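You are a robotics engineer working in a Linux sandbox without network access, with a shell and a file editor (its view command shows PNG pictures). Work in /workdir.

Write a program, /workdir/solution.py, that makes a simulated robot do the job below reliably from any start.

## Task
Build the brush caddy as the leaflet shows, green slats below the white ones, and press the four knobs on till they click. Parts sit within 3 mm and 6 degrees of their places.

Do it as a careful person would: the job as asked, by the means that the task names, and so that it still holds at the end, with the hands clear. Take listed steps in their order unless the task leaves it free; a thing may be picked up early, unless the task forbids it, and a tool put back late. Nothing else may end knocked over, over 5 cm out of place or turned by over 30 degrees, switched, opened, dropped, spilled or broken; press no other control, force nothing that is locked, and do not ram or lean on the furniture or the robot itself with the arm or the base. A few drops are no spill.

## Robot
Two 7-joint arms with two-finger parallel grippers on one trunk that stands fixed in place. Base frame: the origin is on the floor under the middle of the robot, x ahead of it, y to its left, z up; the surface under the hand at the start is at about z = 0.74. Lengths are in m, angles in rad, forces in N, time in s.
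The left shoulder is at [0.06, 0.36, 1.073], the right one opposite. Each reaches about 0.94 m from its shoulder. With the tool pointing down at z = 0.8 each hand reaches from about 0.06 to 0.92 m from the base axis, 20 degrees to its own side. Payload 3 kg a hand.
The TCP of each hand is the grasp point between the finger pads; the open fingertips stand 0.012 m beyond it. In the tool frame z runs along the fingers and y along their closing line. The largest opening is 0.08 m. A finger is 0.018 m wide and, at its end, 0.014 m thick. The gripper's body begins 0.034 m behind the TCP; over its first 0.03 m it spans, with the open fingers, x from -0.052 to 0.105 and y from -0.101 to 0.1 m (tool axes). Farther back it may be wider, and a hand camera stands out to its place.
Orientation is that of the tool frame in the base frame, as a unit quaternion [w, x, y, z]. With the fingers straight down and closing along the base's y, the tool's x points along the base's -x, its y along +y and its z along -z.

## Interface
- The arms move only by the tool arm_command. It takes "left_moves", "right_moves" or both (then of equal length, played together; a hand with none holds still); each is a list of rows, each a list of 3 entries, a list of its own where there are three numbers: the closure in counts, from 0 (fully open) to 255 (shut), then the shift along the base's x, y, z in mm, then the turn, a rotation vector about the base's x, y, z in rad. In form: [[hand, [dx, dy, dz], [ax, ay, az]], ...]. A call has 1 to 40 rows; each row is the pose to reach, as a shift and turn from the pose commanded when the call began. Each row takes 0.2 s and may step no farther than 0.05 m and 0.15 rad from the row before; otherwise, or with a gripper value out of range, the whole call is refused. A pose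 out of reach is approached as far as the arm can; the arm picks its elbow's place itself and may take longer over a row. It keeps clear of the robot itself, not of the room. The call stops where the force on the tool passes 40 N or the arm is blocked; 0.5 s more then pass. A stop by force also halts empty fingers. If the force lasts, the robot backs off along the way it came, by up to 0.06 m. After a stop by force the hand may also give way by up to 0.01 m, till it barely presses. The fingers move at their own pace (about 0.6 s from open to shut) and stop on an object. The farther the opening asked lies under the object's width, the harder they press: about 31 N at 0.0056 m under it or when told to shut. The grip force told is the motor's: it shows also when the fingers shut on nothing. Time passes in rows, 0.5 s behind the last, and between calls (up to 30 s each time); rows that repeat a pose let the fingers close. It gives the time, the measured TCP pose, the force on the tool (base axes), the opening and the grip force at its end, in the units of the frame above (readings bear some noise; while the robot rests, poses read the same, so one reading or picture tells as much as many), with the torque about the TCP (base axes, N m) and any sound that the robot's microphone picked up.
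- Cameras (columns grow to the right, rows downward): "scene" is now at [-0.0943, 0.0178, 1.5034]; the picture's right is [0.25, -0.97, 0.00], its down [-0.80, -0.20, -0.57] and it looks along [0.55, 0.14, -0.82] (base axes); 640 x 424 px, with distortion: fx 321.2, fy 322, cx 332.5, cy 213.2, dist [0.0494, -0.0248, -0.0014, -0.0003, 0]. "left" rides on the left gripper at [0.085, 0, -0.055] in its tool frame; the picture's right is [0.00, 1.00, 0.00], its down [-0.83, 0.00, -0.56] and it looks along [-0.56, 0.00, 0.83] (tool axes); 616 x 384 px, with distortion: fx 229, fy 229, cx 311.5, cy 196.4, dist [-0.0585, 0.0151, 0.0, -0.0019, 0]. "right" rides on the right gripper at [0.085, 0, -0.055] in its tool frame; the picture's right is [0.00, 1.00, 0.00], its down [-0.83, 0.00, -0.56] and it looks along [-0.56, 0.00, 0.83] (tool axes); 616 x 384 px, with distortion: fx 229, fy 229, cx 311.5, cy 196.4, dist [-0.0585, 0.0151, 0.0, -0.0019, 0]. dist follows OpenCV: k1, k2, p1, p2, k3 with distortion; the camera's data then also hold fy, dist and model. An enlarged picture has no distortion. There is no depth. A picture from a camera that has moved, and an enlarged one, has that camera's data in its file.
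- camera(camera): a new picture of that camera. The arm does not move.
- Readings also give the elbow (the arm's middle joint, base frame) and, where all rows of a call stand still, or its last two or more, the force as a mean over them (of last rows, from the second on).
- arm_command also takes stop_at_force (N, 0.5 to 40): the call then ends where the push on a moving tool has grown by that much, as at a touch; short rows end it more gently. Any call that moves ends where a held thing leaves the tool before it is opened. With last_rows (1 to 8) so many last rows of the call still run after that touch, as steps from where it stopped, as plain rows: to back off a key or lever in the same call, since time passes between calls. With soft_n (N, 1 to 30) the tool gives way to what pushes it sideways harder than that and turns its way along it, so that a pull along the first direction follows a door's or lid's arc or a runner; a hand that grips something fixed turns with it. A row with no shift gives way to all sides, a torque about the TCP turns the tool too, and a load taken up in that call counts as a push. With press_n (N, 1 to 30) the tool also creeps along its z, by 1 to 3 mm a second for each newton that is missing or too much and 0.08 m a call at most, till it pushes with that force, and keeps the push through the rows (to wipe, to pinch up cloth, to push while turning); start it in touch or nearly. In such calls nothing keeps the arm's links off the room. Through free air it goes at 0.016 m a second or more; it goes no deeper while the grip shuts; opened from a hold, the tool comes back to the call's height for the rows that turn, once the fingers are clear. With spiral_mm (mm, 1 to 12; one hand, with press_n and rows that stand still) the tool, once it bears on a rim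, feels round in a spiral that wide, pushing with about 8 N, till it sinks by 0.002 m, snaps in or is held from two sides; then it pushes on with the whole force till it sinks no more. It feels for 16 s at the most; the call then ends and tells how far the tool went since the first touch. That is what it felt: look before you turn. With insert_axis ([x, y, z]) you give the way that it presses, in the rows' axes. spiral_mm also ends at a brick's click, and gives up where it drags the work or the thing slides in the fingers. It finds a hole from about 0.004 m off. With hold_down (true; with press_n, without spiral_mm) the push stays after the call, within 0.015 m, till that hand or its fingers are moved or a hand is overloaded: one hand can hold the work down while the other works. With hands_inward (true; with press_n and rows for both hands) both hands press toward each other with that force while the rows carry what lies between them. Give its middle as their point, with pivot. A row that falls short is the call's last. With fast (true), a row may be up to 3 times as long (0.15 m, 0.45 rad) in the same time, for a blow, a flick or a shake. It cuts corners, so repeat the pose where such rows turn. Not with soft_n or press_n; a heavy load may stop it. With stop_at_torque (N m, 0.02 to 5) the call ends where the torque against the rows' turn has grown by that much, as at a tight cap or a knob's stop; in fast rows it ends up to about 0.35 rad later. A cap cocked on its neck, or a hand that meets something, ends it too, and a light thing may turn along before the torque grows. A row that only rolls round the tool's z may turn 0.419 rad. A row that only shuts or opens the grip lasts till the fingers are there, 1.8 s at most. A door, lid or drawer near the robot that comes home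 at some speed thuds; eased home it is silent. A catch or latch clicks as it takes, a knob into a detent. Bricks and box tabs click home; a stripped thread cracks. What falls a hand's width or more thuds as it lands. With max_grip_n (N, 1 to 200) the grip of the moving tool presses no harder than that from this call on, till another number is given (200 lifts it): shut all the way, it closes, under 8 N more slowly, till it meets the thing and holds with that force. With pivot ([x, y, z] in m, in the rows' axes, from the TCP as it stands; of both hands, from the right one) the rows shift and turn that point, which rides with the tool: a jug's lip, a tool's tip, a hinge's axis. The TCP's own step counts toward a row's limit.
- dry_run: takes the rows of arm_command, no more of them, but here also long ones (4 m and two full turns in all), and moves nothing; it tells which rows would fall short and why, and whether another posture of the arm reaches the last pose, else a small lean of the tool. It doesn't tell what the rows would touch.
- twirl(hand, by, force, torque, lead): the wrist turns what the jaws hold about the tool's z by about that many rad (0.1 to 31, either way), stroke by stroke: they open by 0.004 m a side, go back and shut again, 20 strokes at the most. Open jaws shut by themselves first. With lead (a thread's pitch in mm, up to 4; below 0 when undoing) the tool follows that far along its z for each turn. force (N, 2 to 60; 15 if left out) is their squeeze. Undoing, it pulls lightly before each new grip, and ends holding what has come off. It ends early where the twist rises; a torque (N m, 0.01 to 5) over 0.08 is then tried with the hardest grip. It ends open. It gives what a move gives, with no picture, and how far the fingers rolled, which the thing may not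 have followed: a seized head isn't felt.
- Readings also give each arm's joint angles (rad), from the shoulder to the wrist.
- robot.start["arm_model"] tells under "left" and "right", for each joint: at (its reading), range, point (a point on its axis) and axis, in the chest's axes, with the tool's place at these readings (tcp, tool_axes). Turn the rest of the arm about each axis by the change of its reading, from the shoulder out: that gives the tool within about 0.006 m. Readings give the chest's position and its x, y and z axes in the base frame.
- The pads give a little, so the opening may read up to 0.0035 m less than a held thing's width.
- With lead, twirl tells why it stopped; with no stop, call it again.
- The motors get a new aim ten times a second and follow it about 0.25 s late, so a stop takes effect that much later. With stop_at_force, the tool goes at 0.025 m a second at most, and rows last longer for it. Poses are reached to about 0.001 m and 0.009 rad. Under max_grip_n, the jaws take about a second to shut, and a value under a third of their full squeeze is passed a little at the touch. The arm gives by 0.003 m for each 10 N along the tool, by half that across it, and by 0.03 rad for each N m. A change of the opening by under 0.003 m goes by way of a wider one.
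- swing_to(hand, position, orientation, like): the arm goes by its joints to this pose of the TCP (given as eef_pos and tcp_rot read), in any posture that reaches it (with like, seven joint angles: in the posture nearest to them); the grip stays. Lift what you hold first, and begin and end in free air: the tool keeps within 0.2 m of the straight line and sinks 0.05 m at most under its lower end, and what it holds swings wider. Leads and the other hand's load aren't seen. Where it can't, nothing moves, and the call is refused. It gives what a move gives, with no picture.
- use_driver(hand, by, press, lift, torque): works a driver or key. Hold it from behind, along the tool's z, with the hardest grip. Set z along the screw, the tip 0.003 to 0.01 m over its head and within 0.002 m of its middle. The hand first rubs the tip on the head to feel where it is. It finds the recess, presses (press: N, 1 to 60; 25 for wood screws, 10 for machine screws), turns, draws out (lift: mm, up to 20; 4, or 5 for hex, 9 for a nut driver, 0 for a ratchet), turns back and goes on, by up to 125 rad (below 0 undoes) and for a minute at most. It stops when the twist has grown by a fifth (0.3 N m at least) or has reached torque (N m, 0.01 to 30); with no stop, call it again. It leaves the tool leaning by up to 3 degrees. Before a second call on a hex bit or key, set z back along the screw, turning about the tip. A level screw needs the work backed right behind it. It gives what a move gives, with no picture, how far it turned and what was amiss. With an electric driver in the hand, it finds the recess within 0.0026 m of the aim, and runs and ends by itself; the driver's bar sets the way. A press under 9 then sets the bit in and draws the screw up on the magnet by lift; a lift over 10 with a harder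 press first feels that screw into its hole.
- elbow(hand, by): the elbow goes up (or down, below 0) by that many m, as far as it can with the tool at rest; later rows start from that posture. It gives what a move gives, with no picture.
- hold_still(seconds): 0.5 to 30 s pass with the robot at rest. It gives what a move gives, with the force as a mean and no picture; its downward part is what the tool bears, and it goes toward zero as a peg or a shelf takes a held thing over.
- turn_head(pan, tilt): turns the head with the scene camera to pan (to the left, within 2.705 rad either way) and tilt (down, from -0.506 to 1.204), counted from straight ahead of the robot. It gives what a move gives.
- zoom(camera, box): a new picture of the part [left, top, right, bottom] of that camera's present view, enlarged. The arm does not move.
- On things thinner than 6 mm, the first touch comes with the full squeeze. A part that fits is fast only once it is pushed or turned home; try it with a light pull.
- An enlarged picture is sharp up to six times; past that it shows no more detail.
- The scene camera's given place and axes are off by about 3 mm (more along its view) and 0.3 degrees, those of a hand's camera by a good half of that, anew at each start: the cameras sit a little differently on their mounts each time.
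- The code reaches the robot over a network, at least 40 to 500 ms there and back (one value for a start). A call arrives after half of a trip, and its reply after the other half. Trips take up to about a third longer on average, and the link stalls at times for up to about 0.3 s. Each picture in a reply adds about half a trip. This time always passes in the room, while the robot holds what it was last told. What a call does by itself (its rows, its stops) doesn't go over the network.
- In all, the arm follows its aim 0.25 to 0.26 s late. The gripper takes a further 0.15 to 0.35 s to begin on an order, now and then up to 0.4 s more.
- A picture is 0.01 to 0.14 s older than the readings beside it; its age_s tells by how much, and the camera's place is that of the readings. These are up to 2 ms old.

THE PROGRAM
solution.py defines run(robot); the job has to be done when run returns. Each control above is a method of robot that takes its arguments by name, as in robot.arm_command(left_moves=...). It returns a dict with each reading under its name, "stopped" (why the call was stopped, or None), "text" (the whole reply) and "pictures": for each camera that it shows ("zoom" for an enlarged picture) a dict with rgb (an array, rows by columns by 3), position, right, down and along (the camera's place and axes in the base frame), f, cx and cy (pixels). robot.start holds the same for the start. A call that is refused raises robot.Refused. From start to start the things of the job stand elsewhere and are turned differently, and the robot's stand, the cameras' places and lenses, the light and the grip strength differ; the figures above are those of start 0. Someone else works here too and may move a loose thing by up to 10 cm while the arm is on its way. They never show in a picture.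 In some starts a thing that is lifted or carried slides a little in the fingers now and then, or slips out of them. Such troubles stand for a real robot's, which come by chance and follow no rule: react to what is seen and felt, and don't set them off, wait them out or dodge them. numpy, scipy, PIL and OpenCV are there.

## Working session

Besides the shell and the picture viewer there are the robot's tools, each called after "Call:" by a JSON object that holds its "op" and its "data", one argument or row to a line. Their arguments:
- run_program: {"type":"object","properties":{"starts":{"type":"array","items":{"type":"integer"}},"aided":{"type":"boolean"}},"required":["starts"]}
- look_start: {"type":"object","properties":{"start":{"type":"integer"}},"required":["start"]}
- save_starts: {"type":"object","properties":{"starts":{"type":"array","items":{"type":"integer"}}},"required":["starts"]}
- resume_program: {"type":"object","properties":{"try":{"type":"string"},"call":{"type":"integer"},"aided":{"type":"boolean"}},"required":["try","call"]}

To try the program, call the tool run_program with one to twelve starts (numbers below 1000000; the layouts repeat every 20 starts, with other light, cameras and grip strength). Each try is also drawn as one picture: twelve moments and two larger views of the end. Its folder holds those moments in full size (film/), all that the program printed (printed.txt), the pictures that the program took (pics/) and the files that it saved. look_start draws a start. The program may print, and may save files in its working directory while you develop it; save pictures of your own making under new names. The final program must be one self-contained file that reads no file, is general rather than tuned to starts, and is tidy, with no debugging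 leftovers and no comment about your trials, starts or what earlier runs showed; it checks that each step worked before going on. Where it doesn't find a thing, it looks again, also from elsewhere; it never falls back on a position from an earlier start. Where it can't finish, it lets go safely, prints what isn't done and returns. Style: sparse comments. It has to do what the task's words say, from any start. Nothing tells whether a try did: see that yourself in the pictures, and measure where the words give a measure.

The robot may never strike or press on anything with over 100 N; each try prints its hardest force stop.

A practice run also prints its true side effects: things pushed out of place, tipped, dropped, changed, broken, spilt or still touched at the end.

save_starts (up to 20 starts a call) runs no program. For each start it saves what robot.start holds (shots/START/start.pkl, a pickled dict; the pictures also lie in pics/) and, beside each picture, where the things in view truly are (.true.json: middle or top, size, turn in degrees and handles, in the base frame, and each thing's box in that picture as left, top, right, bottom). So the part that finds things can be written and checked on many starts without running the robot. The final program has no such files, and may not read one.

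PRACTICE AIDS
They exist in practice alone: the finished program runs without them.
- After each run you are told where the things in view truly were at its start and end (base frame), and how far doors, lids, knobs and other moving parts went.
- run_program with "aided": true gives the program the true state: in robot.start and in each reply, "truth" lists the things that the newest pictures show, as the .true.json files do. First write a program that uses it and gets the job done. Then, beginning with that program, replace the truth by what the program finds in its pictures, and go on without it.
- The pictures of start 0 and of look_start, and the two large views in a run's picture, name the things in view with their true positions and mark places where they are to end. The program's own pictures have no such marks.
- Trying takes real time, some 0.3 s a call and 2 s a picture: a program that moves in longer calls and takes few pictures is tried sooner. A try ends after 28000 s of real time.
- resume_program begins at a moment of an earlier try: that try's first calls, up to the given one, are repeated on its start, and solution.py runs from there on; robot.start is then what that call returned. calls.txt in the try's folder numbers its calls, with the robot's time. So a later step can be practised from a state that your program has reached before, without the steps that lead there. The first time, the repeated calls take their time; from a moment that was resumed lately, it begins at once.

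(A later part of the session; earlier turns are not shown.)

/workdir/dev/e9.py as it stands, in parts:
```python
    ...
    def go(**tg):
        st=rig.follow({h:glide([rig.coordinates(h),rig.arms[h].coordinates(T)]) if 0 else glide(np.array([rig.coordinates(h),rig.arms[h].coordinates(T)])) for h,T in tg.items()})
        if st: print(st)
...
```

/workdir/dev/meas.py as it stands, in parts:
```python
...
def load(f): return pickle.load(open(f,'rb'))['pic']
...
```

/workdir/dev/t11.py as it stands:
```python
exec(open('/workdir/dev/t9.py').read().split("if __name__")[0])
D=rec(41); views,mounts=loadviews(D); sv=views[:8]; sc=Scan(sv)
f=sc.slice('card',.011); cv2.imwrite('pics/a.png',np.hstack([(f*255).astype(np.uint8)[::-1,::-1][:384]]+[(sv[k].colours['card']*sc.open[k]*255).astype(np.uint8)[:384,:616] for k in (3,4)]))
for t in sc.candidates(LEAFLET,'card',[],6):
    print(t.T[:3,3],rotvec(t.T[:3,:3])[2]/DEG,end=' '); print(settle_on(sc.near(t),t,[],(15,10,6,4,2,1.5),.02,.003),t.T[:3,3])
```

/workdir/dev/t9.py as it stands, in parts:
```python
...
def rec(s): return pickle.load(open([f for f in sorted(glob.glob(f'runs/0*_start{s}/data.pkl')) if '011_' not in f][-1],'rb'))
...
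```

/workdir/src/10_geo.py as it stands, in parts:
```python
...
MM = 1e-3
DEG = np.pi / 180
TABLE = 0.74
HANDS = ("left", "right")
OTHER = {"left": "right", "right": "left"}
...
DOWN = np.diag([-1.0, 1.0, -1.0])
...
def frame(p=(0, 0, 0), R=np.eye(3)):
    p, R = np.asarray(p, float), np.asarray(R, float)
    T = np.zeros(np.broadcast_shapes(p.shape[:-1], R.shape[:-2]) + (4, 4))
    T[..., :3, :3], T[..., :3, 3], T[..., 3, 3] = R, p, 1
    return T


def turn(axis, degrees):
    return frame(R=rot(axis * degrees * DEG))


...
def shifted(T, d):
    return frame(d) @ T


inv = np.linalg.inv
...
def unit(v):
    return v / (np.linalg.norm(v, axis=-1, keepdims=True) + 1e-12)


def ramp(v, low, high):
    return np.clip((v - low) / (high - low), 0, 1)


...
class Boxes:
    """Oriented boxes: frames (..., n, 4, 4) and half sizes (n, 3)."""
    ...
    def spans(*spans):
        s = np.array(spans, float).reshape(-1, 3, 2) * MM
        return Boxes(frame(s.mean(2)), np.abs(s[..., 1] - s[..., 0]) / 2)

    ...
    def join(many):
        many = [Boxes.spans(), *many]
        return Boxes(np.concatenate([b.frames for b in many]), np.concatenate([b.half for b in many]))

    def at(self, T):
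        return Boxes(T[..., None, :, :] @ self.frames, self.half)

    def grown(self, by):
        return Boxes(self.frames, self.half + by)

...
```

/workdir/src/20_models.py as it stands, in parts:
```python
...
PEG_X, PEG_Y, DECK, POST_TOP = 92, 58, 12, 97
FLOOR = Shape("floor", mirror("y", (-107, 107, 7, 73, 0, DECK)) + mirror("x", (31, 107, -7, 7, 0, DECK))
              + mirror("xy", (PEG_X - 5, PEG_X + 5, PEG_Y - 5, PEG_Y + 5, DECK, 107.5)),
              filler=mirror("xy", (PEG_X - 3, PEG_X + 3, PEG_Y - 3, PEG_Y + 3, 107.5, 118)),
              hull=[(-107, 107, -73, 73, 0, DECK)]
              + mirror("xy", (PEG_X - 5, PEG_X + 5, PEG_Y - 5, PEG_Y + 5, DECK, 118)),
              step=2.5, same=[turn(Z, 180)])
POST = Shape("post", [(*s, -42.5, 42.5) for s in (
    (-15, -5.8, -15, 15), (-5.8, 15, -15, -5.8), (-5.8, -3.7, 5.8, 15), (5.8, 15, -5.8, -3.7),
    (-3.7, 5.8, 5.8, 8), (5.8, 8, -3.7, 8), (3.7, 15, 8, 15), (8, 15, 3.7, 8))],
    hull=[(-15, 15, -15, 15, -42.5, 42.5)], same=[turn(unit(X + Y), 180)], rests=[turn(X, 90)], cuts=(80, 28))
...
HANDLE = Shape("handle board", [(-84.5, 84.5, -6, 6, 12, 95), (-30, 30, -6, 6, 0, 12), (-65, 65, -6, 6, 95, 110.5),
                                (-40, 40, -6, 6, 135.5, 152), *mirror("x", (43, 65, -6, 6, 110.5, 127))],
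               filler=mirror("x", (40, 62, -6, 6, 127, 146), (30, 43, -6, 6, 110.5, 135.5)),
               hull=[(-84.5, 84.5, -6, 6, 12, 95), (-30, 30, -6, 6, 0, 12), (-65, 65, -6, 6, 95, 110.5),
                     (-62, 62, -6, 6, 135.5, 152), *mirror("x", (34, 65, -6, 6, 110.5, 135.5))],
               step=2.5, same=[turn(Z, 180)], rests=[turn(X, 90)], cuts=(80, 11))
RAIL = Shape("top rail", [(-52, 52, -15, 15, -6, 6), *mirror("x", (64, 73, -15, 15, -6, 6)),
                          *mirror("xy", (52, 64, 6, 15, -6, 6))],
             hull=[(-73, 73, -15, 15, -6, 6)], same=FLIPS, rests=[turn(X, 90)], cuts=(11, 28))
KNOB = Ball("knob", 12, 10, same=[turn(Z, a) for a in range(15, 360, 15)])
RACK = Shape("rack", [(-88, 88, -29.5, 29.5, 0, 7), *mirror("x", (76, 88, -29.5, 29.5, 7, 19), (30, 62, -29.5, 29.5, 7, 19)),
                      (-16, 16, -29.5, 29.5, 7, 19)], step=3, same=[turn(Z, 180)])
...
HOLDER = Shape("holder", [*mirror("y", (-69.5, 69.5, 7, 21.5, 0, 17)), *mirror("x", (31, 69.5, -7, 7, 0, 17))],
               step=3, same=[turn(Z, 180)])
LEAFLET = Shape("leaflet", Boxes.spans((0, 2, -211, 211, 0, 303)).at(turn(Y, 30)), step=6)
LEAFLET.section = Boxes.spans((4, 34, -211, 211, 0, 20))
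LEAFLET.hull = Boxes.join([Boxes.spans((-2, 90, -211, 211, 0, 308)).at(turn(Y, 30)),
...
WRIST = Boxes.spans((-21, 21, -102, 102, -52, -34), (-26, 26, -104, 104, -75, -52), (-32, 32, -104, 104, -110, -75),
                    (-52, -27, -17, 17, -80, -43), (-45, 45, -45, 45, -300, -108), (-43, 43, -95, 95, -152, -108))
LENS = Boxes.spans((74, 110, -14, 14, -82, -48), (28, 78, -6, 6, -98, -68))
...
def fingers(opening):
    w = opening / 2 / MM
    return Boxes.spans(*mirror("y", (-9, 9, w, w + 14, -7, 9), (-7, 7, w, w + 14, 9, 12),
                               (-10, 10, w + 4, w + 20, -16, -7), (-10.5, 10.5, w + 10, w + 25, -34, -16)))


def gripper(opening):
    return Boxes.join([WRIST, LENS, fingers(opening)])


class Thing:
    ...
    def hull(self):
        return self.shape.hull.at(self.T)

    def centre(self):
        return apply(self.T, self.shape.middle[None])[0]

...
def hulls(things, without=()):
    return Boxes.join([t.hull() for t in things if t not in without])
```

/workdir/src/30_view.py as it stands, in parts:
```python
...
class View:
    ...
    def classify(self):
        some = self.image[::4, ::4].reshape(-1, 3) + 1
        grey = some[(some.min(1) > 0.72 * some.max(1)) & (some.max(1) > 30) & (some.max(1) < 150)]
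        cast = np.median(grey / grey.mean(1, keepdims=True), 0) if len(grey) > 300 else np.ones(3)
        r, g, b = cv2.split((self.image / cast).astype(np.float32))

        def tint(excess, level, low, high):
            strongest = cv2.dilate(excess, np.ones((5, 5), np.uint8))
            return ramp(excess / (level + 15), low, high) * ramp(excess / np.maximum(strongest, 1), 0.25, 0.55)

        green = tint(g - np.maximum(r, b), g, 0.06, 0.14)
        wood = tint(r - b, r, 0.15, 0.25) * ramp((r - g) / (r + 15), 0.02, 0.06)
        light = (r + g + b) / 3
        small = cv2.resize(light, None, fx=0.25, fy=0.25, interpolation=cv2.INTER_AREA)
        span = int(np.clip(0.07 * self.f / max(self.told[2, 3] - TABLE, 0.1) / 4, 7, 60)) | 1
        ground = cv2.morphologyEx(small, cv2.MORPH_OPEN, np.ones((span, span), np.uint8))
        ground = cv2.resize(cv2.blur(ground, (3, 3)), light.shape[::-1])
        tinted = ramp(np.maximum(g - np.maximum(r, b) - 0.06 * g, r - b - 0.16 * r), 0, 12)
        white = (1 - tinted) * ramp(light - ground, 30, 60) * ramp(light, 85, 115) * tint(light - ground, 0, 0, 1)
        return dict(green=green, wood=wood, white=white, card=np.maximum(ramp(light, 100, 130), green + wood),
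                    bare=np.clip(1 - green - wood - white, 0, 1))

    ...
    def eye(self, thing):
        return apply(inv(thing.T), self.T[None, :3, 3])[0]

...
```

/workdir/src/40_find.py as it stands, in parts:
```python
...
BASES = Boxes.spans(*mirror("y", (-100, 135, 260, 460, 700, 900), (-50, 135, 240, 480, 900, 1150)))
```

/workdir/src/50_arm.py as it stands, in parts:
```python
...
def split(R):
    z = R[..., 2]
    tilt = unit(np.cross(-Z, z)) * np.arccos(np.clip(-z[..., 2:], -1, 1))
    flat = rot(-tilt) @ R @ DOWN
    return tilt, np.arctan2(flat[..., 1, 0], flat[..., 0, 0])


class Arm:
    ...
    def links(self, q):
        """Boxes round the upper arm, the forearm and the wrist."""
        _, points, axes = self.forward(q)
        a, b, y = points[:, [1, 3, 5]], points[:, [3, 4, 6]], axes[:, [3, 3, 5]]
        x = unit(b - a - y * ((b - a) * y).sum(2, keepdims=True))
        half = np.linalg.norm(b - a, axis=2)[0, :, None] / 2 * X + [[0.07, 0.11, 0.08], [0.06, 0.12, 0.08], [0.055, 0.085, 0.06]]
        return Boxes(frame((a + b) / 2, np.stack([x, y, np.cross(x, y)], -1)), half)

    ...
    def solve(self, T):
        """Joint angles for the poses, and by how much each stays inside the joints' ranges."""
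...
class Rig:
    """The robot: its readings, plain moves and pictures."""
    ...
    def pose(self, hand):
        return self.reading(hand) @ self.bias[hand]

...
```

View /workdir/pics/a.png

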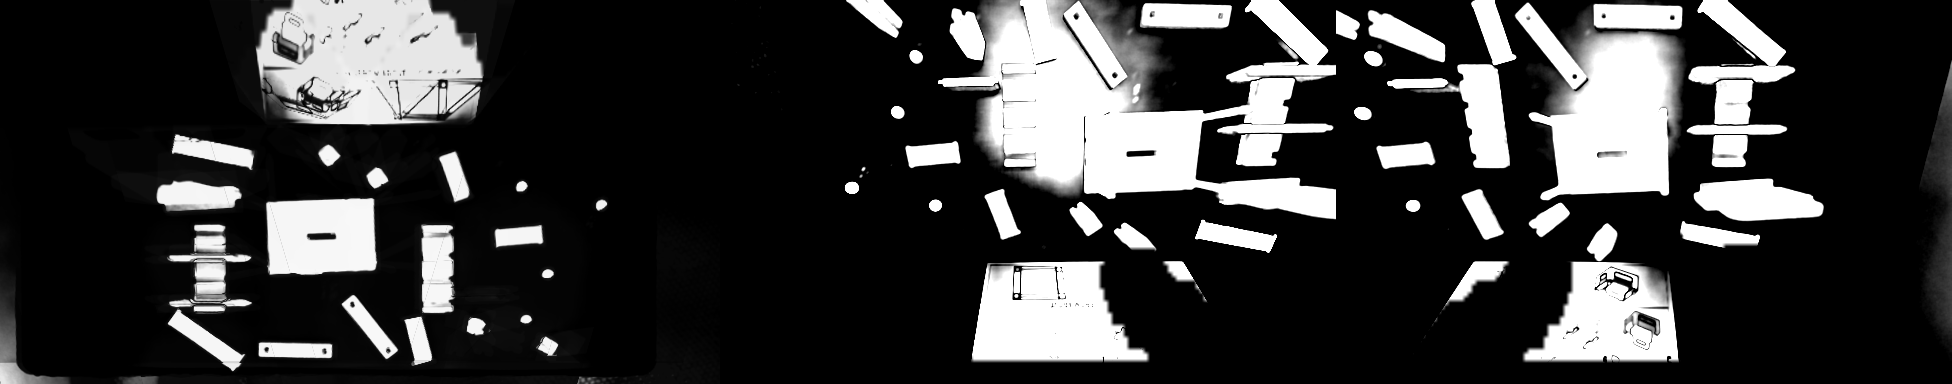

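```bash
cd /workdir && python3 - <<'E'
s=open('src/20_models.py').read()
s=s.replace("Boxes.spans((4, 34, -211, 211, 0, 20))","Boxes.spans((5, 115, -211, 211, 0, 20))")
open('src/20_models.py','w').write(s)
s=open('src/30_view.py').read()
s=s.replace('''        return dict(green=green, wood=wood, white=white, card=np.maximum(ramp(light, 100, 130), green + wood),
                    bare=np.clip(1 - green - wood - white, 0, 1))''','''        card = cv2.morphologyEx(np.clip(ramp(light, 90, 120) + green + wood, 0, 1), cv2.MORPH_CLOSE, np.ones((5, 5), np.uint8))
        return dict(green=green, wood=wood, white=white, card=card, bare=np.clip(1 - green - wood - white, 0, 1))''')
open('src/30_view.py','w').write(s)
E
python3 dev/t11.py; rm -f pics/m*.png; python3 dev/t9.py 40 41 42 43 44 45 46 > /tmp/o1 & python3 dev/t9.py 47 48 49 20 21 22 23 > /tmp/o2; wait; cat /tmp/o1 /tmp/o2
```

```text
[ 0.84 -0.04  0.74] 0.0 0.9511267590205751 [ 0.85 -0.02  0.74]
[0.98 0.   0.74] 0.0 0.5803244556787682 [ 0.97 -0.01  0.74]
[ 0.84 -0.01  0.74] 0.0 0.9511179604524663 [ 0.85 -0.02  0.74]
[ 0.98 -0.02  0.74] 0.0 0.5716315734139938 [ 0.97 -0.01  0.74]
[ 0.98 -0.05  0.74] 0.0 0.5210400850416796 [ 0.97 -0.04  0.74]
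[0.54 0.17 0.74] 2.5 0.2331775613535595 [0.55 0.17 0.75]
40 24 18  | MISS [] | rej 
41 24 19 shw0.56 | MISS [] | rej 
42 24 21 flw0.73(4) tog0.73(5) shg0.70(5) | MISS [] | rej sh0.62 ra0.58
43 24 19 pow0.75(5) raw0.57 | MISS [] | rej 
44 24 19 haw0.76(4) low0.68(5) shg0.66(6) knw0.60 | MISS [] | rej kn0.60
45 24 21 log0.82(5) low0.81(4) low0.76(5) | MISS [] | rej sh0.58 ra0.63
46 24 22 shw0.86(4) shw0.82(4) log0.70(5) | MISS [] | rej sh0.62
47 24 18  | MISS [] | rej 
48 24 19 knw0.60 | MISS [] | rej ra0.62 kn0.63 kn0.60
49 24 19 shg0.59(17) | MISS [('short slat', [0.313, -0.441, 0.746])] | rej 
20 24 17 log0.77(5) | MISS [] | rej 
21 24 26 pow0.73(5) shw0.57 pow0.58 | MISS [] | rej to0.63 lo0.62 po0.58
22 24 22  | MISS [] | rej to0.66 to0.61 sh0.64
23 24 21 shw0.77(4) shg0.74(4) raw0.59 | MISS [] | rej 
```

```bash
cd /workdir
cat > src/60_plan.py <<'E'


# ---------------------------------------------------------------- grips and plans

SPARE = 5 * MM
NEVER = 1e6


class Grips:
    """All ways to hold a shape: tool frames in its frame. Grips of one kind differ only by a symmetry."""

    def __init__(self, shape, ways):
        T, width, cost = map(np.array, zip(*ways))
        n = len(shape.same)
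        self.shape, self.kinds = shape, len(T)
        self.T = (shape.same[:, None] @ T).reshape(-1, 4, 4)
        self.width, self.cost = np.tile(width * MM, n), np.tile(cost, n).astype(float)
        self.kind = np.tile(np.arange(len(T)), n)
        for w in np.unique(self.width):
            some = np.flatnonzero(self.width == w)
            self.cost[some[gripper(w + 2 * SPARE).at(self.T[some]).gap(shape.hull) < 2 * MM]] = NEVER

    def beside(self, k, others):
        """Clearance between a hand at grip k and a second one that comes to one of the other grips."""
        first = Boxes.join([gripper(self.width[k] + 2 * SPARE).at(shifted(self.T[k], -back * self.T[k, :3, 2]))
                            for back in (0, 0.03)])
        gap = np.zeros(len(others))
        for w in np.unique(self.width[others]):
            some = self.width[others] == w
            gap[some] = gripper(w + 2 * SPARE).at(self.T[others[some]] @ frame([[[0, 0, 0]], [[0, 0, -0.03]]])).gap(first).min(0)
        return gap


def way(basis, x, z, lean, width, cost):
    """A grip from above, closing along y, in the given basis of the part's frame."""
    return basis @ frame([x * MM, 0, z * MM]) @ turn(Y, lean) @ frame(R=DOWN), width, cost + (lean / 25) ** 2


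def tips(lean):
    return 12 * np.cos(lean * DEG) + 7 * abs(np.sin(lean * DEG)) + 1.8


def board_ways(reach, height, pitch):
    offsets = np.linspace(-reach, reach, 2 * round(reach / pitch) + 1)
    return ([(np.eye(4), x, height / 2 - 4, lean, 12, (x / 35) ** 2) for x in offsets for lean in range(-30, 31, 10)],
            [(turn(X, 90), x, tips(lean) - 6, lean, height, (x / 55) ** 2) for x in offsets for lean in range(-40, 41, 10)])


def slat_grips(shape, reach):
    return Grips(shape, [way(*w) for group in board_ways(reach, 35, 8 + reach / 20) for w in group])


def rail_grips():
    return Grips(RAIL, [way(turn(X, 90) @ basis, *rest) for group in board_ways(60, 30, 10) for basis, *rest in group])


def post_grips():
    ways = [way(turn(Z, yaw), 0, 35.5, lean, 30, 0) for yaw in range(0, 360, 90) for lean in range(-30, 31, 15)]
    ways += [way(turn(Z, yaw), 0, z, lean, 30, cost - (lean / 25) ** 2) for yaw in range(0, 360, 90) for z in (30, 10)
             for lean, cost in ((45, 4), (-45, 4), (60, 5), (-60, 5), (90, 3), (-90, 3))]
    return Grips(POST, ways)


def handle_grips():
    ways = [way(np.eye(4), x, 146, lean, 12, (x / 12) ** 2) for x in range(-30, 31, 15) for lean in range(-30, 31, 15)]
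    ways += [way(turn(X, side), x, 0, lean, 16.5, 3) for side in (90, -90) for x in (-22, 0, 22) for lean in (-20, 0, 20)]
    return Grips(HANDLE, [(shifted(T, 143.7 * MM * Z - T[:3, 2] * 8 * MM) if w != 12 else T, w, c) for T, w, c in ways])


GRIPS = {POST: post_grips(), LONG: slat_grips(LONG, 64), SHORT: slat_grips(SHORT, 31), RAIL: rail_grips(),
         HANDLE: handle_grips(),
         KNOB: Grips(KNOB, [way(np.eye(4), 0, tips(lean) - 9.5, lean, 24, 0) for lean in (0, -12, 12, 24)])}


class Slot:
    """A part's place in the floor's frame. entry: how far it slides in; slack: how far it may slide by itself."""

    def __init__(self, shape, colour, place, yaw, entry, slack):
        self.shape, self.colour, self.thing = shape, colour, None
        self.T = frame(np.array(place) * MM) @ turn(Z, yaw)
        self.entry, self.slack = entry * MM, slack * MM

    def __str__(self):
        return str(Thing(self.shape, self.colour, None))


def leaflet_steps():
    corners = [(-PEG_X, -PEG_Y, 0), (PEG_X, -PEG_Y, 90), (PEG_X, PEG_Y, 180), (-PEG_X, PEG_Y, 270)]

    def slats(colour, z):
        return [Slot(shape, colour, (s * x, s * y, z), yaw, POST_TOP - z + 21, 24 if colour == "green" else 12)
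                for shape, x, y, yaw in ((LONG, 0, PEG_Y, 0), (SHORT, PEG_X, 0, 90)) for s in (-1, 1)]

    return [[Slot(POST, "wood", (x, y, DECK + 42.5), yaw, 106, 12) for x, y, yaw in corners],
            slats("green", DECK + 21), slats("white", DECK + 63),
            [Slot(HANDLE, "wood", (0, 0, 0), 0, POST_TOP, 1)],
            [Slot(RAIL, "green", (s * PEG_X, 0, POST_TOP + 6), 90, 21, 3) for s in (-1, 1)],
            [Slot(KNOB, "white", (x, y, POST_TOP + 22), 0, 9, 0) for x, y, _ in corners]]


def tight(gap, least, ample):
    return np.where(gap < least, NEVER, 3 * ramp(gap, ample, least) ** 2)


def clearance(tools, opening, room):
    """Free distance round the hand at each pose, the body being given a wider berth than the fingers."""
    body = Boxes.join([WRIST, LENS]).grown(2 * MM).at(tools)
    jaws = fingers(opening).at(tools)
    gap = np.minimum(body.gap(room, 0.015), jaws.gap(room, 0.015))
    gap = np.minimum(gap, body.corners()[..., 2].min((-1, -2)) - TABLE - 3 * MM)
    return np.where(jaws.corners()[..., 2].min((-1, -2)) < TABLE + 0.8 * MM, -1, gap)


def strain(arm, tools):
    """What it costs an arm to be at each pose."""
    if not len(tools):
        return np.zeros(0)
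    q, room = arm.solve(tools)
    across = tools[:, 1, 3] * -np.sign(arm.points[0, 1])
    return tight(room, 0.1, 0.4) + 4 * ramp(across, 0.15, 0.5)


def ratings(arms, grips, T, room, spare, rise):
    """For each hand, the cost of each grip on a part at T that is come to from straight above."""
    tools, cost = T @ grips.T, grips.cost + NEVER * ((T @ grips.T)[:, 2, 2] > -0.6)
    for w in np.unique(grips.width):
        some = np.flatnonzero((grips.width == w) & (cost < NEVER))
        if len(some):
            column = shifted(tools[some], np.array([0, 0.02, 0.05, 0.1])[:, None, None] * Z)
            cost[some] += tight(clearance(column, w + 2 * spare, room).min(0), 1.2 * MM, 8 * MM)
    some = np.flatnonzero(cost < NEVER)
    out = {h: cost.copy() for h in HANDS}
    for h in HANDS:
        out[h][some] += np.maximum(strain(arms[h], tools[some]), strain(arms[h], shifted(tools[some], Z * rise)))
    return out


def pick_costs(arms, thing, things):
    room = Boxes.join([hulls(things, [thing]), BASES])
    return ratings(arms, GRIPS[thing.shape], thing.T, room, SPARE, 0.08)


def place_costs(arms, slot, floor, things):
    """For each hand and kind of grip: the least cost, that grip, and how far above its seat the part is let go."""
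    grips, room = GRIPS[slot.shape], Boxes.join([hulls(things), BASES])
    shorts = [s for s in np.array([0, 3, 6, 10, 14, 19, 24]) * MM if s <= slot.slack]
    rated = [ratings(arms, grips, shifted(floor.T @ slot.T, s * Z), room, 3 * MM, slot.entry + 0.02 - s) for s in shorts]
    out = {}
    for h in HANDS:
        cost = np.array([r[h] + s / (8 * MM) for r, s in zip(rated, shorts)]).reshape(-1, grips.kinds)
        best = cost.argmin(0)
        n = len(grips.shape.same)
        out[h] = cost.min(0), best % n * grips.kinds + np.arange(grips.kinds), np.array(shorts)[best // n]
    return out


def meeting(arms, shape, held, things):
    """The cost and the part's pose for passing it between hands that have these grips on it."""
    wrist = {h: T[:3, 3] - 0.2 * T[:3, 2] for h, T in held.items()}
    across = unit(wrist["left"] - wrist["right"])
    middle = (held["left"][:3, 3] + held["right"][:3, 3]) / 2
    ahead = unit(np.cross(across, wrist["left"] + wrist["right"] - 2 * middle + 0.01 * held["left"][:3, 0]))
    basis = inv(frame(middle, np.column_stack([ahead, across, np.cross(ahead, across)])))
    grid = np.array(list(itertools.product((0.36, 0.46, 0.56), (-0.14, 0, 0.14), (0.93, 1.0), (-25, 0, 25), (-50, -25, 0, 25))))
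    T = frame(grid[:, :3], Rotation.from_euler("ZY", grid[:, 3:], degrees=True).as_matrix()) @ basis
    floor = next(t for t in things if t.shape is FLOOR)
    cost = (np.abs(grid[:, 3:]).sum(1) / 60 + (grid[:, 2] - 0.93) * 8 + np.abs(grid[:, 1]) * 2
            + ramp(np.linalg.norm(grid[:, :2] - floor.T[:2, 3], axis=1), 0.25, 0.1))
    room = Boxes.join([hulls(things), BASES])
    cost += tight(shape.hull.at(T).gap(room), 0.025, 0.03)
    for h, back in itertools.product(HANDS, (0, 0.09)):
        some = np.flatnonzero(cost < NEVER)
        tools = T[some] @ held[h] @ frame([0, 0, -back])
        if len(some):
            cost[some] += tight(gripper(0.05).at(tools).gap(room), 0.025, 0.03) + strain(arms[h], tools) / 2
    for k in np.argsort(cost)[:8]:
        if cost[k] < NEVER / 2:
            left, right = (arms[h].links(arms[h].solve((T[k] @ held[h])[None])[0]) for h in HANDS)
            if left.gap(Boxes(right.frames[0], right.half))[0] > 0.01:
                return cost[k], T[k]
    return NEVER, None


def relay(arms, shape, hand, starts, ends, things, depth):
    """The cheapest way to end with a good grip: its cost and the passes (hand, grip, part's pose), the first in hand."""
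    grips, other = GRIPS[shape], OTHER[hand]
    total = starts + ends[hand][grips.kind]
    k = total.argmin()
    best = total[k], [(hand, k, None)]
    if not depth or best[0] < starts.min() + 6:
        return best
    pairs = []
    targets = grips.cost / 2 + (ends[other][grips.kind] if depth == 1 else 0)
    usable = np.flatnonzero(targets < NEVER / 2)
    for k in np.argsort(starts)[:24 if depth == 1 else 4]:
        if starts[k] < NEVER / 2 and len(usable):
            cost = starts[k] + targets[usable] + tight(grips.beside(k, usable), 4 * MM, 12 * MM)
            cost += 3 * ramp(grips.T[usable, :3, 2] @ grips.T[k, :3, 2], 0, -1) + 6
            pairs += [(cost[j], k, usable[j]) for j in np.argsort(cost)[:2 if depth == 1 else 6]]
    for cost, k, j in sorted(pairs)[:8 if depth == 1 else 24]:
        if cost > min(best[0] - 1, NEVER / 2):
            break
        rest = []
        if depth > 1:
            more, rest = relay(arms, shape, other, np.where(np.arange(len(starts)) == j, 0, NEVER), ends, things, 1)
            cost += more
        if cost < min(best[0], NEVER / 2):
            more, T = meeting(arms, shape, {hand: grips.T[k], other: grips.T[j]}, things)
            if cost + more < best[0]:
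                best = cost + more, [(hand, k, None), (other, j, T), *rest[1:]]
    return best
E
cat > dev/t12.py <<'E'
exec(open('/workdir/dev/t9.py').read().split("if __name__")[0])
SH={s.name:s for s in (FLOOR,POST,LONG,SHORT,HANDLE,RAIL,KNOB,RACK,HOLDER,LEAFLET)}
print({s.name:(len(g.T),int((g.cost<NEVER).sum())) for s,g in GRIPS.items()})
def desc(shape,k):
    g=GRIPS[shape]; T=g.T[g.kind[k]]; return f"w{g.width[k]*1000:.0f}x{T[0,3]*1000:.0f}l{np.degrees(np.arcsin(-T[0,2])):.0f}"
for s in map(int,sys.argv[1:]):
    class R: start=rec(s)['start']
    arms=Rig(R).arms
    things=[Thing(SH[n],c,T) for n,c,T in pickle.load(open(f'pics/things{s}.pkl','rb'))]
    floor=[t for t in things if t.shape is FLOOR][0]; placed=[]; t0=time.time(); out=[]
    for step in leaflet_steps():
        while any(not sl.thing for sl in step):
            opts=[]
            for sl in step:
                if sl.thing: continue
                ends=None
                for t in things:
                    if t in placed or (t.shape,t.colour)!=(sl.shape,sl.colour): continue
                    rest=[x for x in things if x is not t]
                    if ends is None: pc=place_costs(arms,sl,floor,rest); ends={h:pc[h][0] for h in HANDS}
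                    st=pick_costs(arms,t,things)
                    for h in HANDS:
                        if st[h].min()<NEVER: opts.append((*relay(arms,t.shape,h,st[h],ends,rest,1),t,sl,pc,st,ends,rest,h))
                    if min(st[h].min() for h in HANDS)>=NEVER: opts.append((2*NEVER,None,t,sl,pc,st,ends,rest,None))
                break
            c,ch,t,sl,pc,st,ends,rest,h=min(opts,key=lambda o:o[0])
            if c>NEVER/2 and ch:
                c,ch,t,sl,pc=min([(*relay(arms,o[2].shape,o[8],o[5][o[8]],o[6],o[7],2),*o[2:5]) for o in opts if o[1]],key=lambda o:o[0])
            if c>NEVER/2: out.append(f"FAIL {t} {t.centre().round(2)} pick{[round(st[h].min()) for h in HANDS]} place{[round(ends[h].min()) for h in HANDS]}")
            elif len(ch)>2 or c>14 or (len(ch)==1 and c>5) or len(sys.argv)<3: out.append(f"{t} {c:.1f} "+'>'.join(h[0]+desc(t.shape,k) for h,k,_ in ch)+f" s{pc[ch[-1][0]][2][GRIPS[t.shape].kind[ch[-1][1]]]*1000:.0f}")
            sl.thing=t; t.T=floor.T@sl.T; placed.append(t)
    print(s,round(time.time()-t0),'s'); [print('    ',o) for o in out]
E
python3 dev/t12.py 48
```

```text
{'post': (136, 120), 'long slat': (832, 732), 'short slat': (448, 416), 'top rail': (832, 776), 'handle board': (86, 76), 'knob': (96, 48)}
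48 148 s
     post 0.9 rw30x0l-0 s3
     post 1.2 rw30x0l-0 s3
     post 1.2 rw30x0l15 s3
     post 2.3 lw30x0l-0 s3
     green long slat 3.0 lw12x-11l20 s3
     FAIL green long slat [0.28 0.31 0.75] pick[4, 2] place[1, 1]
     FAIL green short slat [ 0.61 -0.13  0.75] pick[0, 0] place[3, 3]
     FAIL green short slat [ 0.46 -0.22  0.75] pick[1, 1] place[3, 3]
     white long slat 2.4 rw12x0l-0 s0
     FAIL white long slat [0.48 0.35 0.77] pick[1000000, 1000000] place[0, 0]
     FAIL white short slat [ 0.27 -0.11  0.75] pick[1, 1] place[0, 0]
     FAIL white short slat [ 0.41 -0.38  0.75] pick[3, 2] place[0, 0]
     handle board 0.0 lw12x0l-0 s0
     top rail 1.8 lw30x30l10 s0
     top rail 1.6 rw30x30l10 s0
     knob 3.0 rw24x0l12 s0
     knob 2.6 lw24x0l-0 s0
     knob 2.8 lw24x0l-0 s0
     knob 5.1 rw24x0l-0 s0
```

```bash
cd /workdir; ls; ls src dev; wc -l src/*
```

```text
dev
mont.py
pics
runs
shots
solution.py
src
start0
dev:
e1.py
e2.py
e3.py
e4.py
e5.py
e6.py
e7.py
e8.py
e9.py
grid.py
meas.py
t1.py
t10.py
t11.py
t12.py
t2.py
t3.py
t4.py
t5.py
t6.py
t7.py
t8.py
t9.py
tl.py
xlib.py

src:
10_geo.py
20_models.py
30_view.py
40_find.py
50_arm.py
60_plan.py
  149 src/10_geo.py
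  176 src/20_models.py
  207 src/30_view.py
  141 src/40_find.py
  188 src/50_arm.py
  211 src/60_plan.py
 1072 total
```

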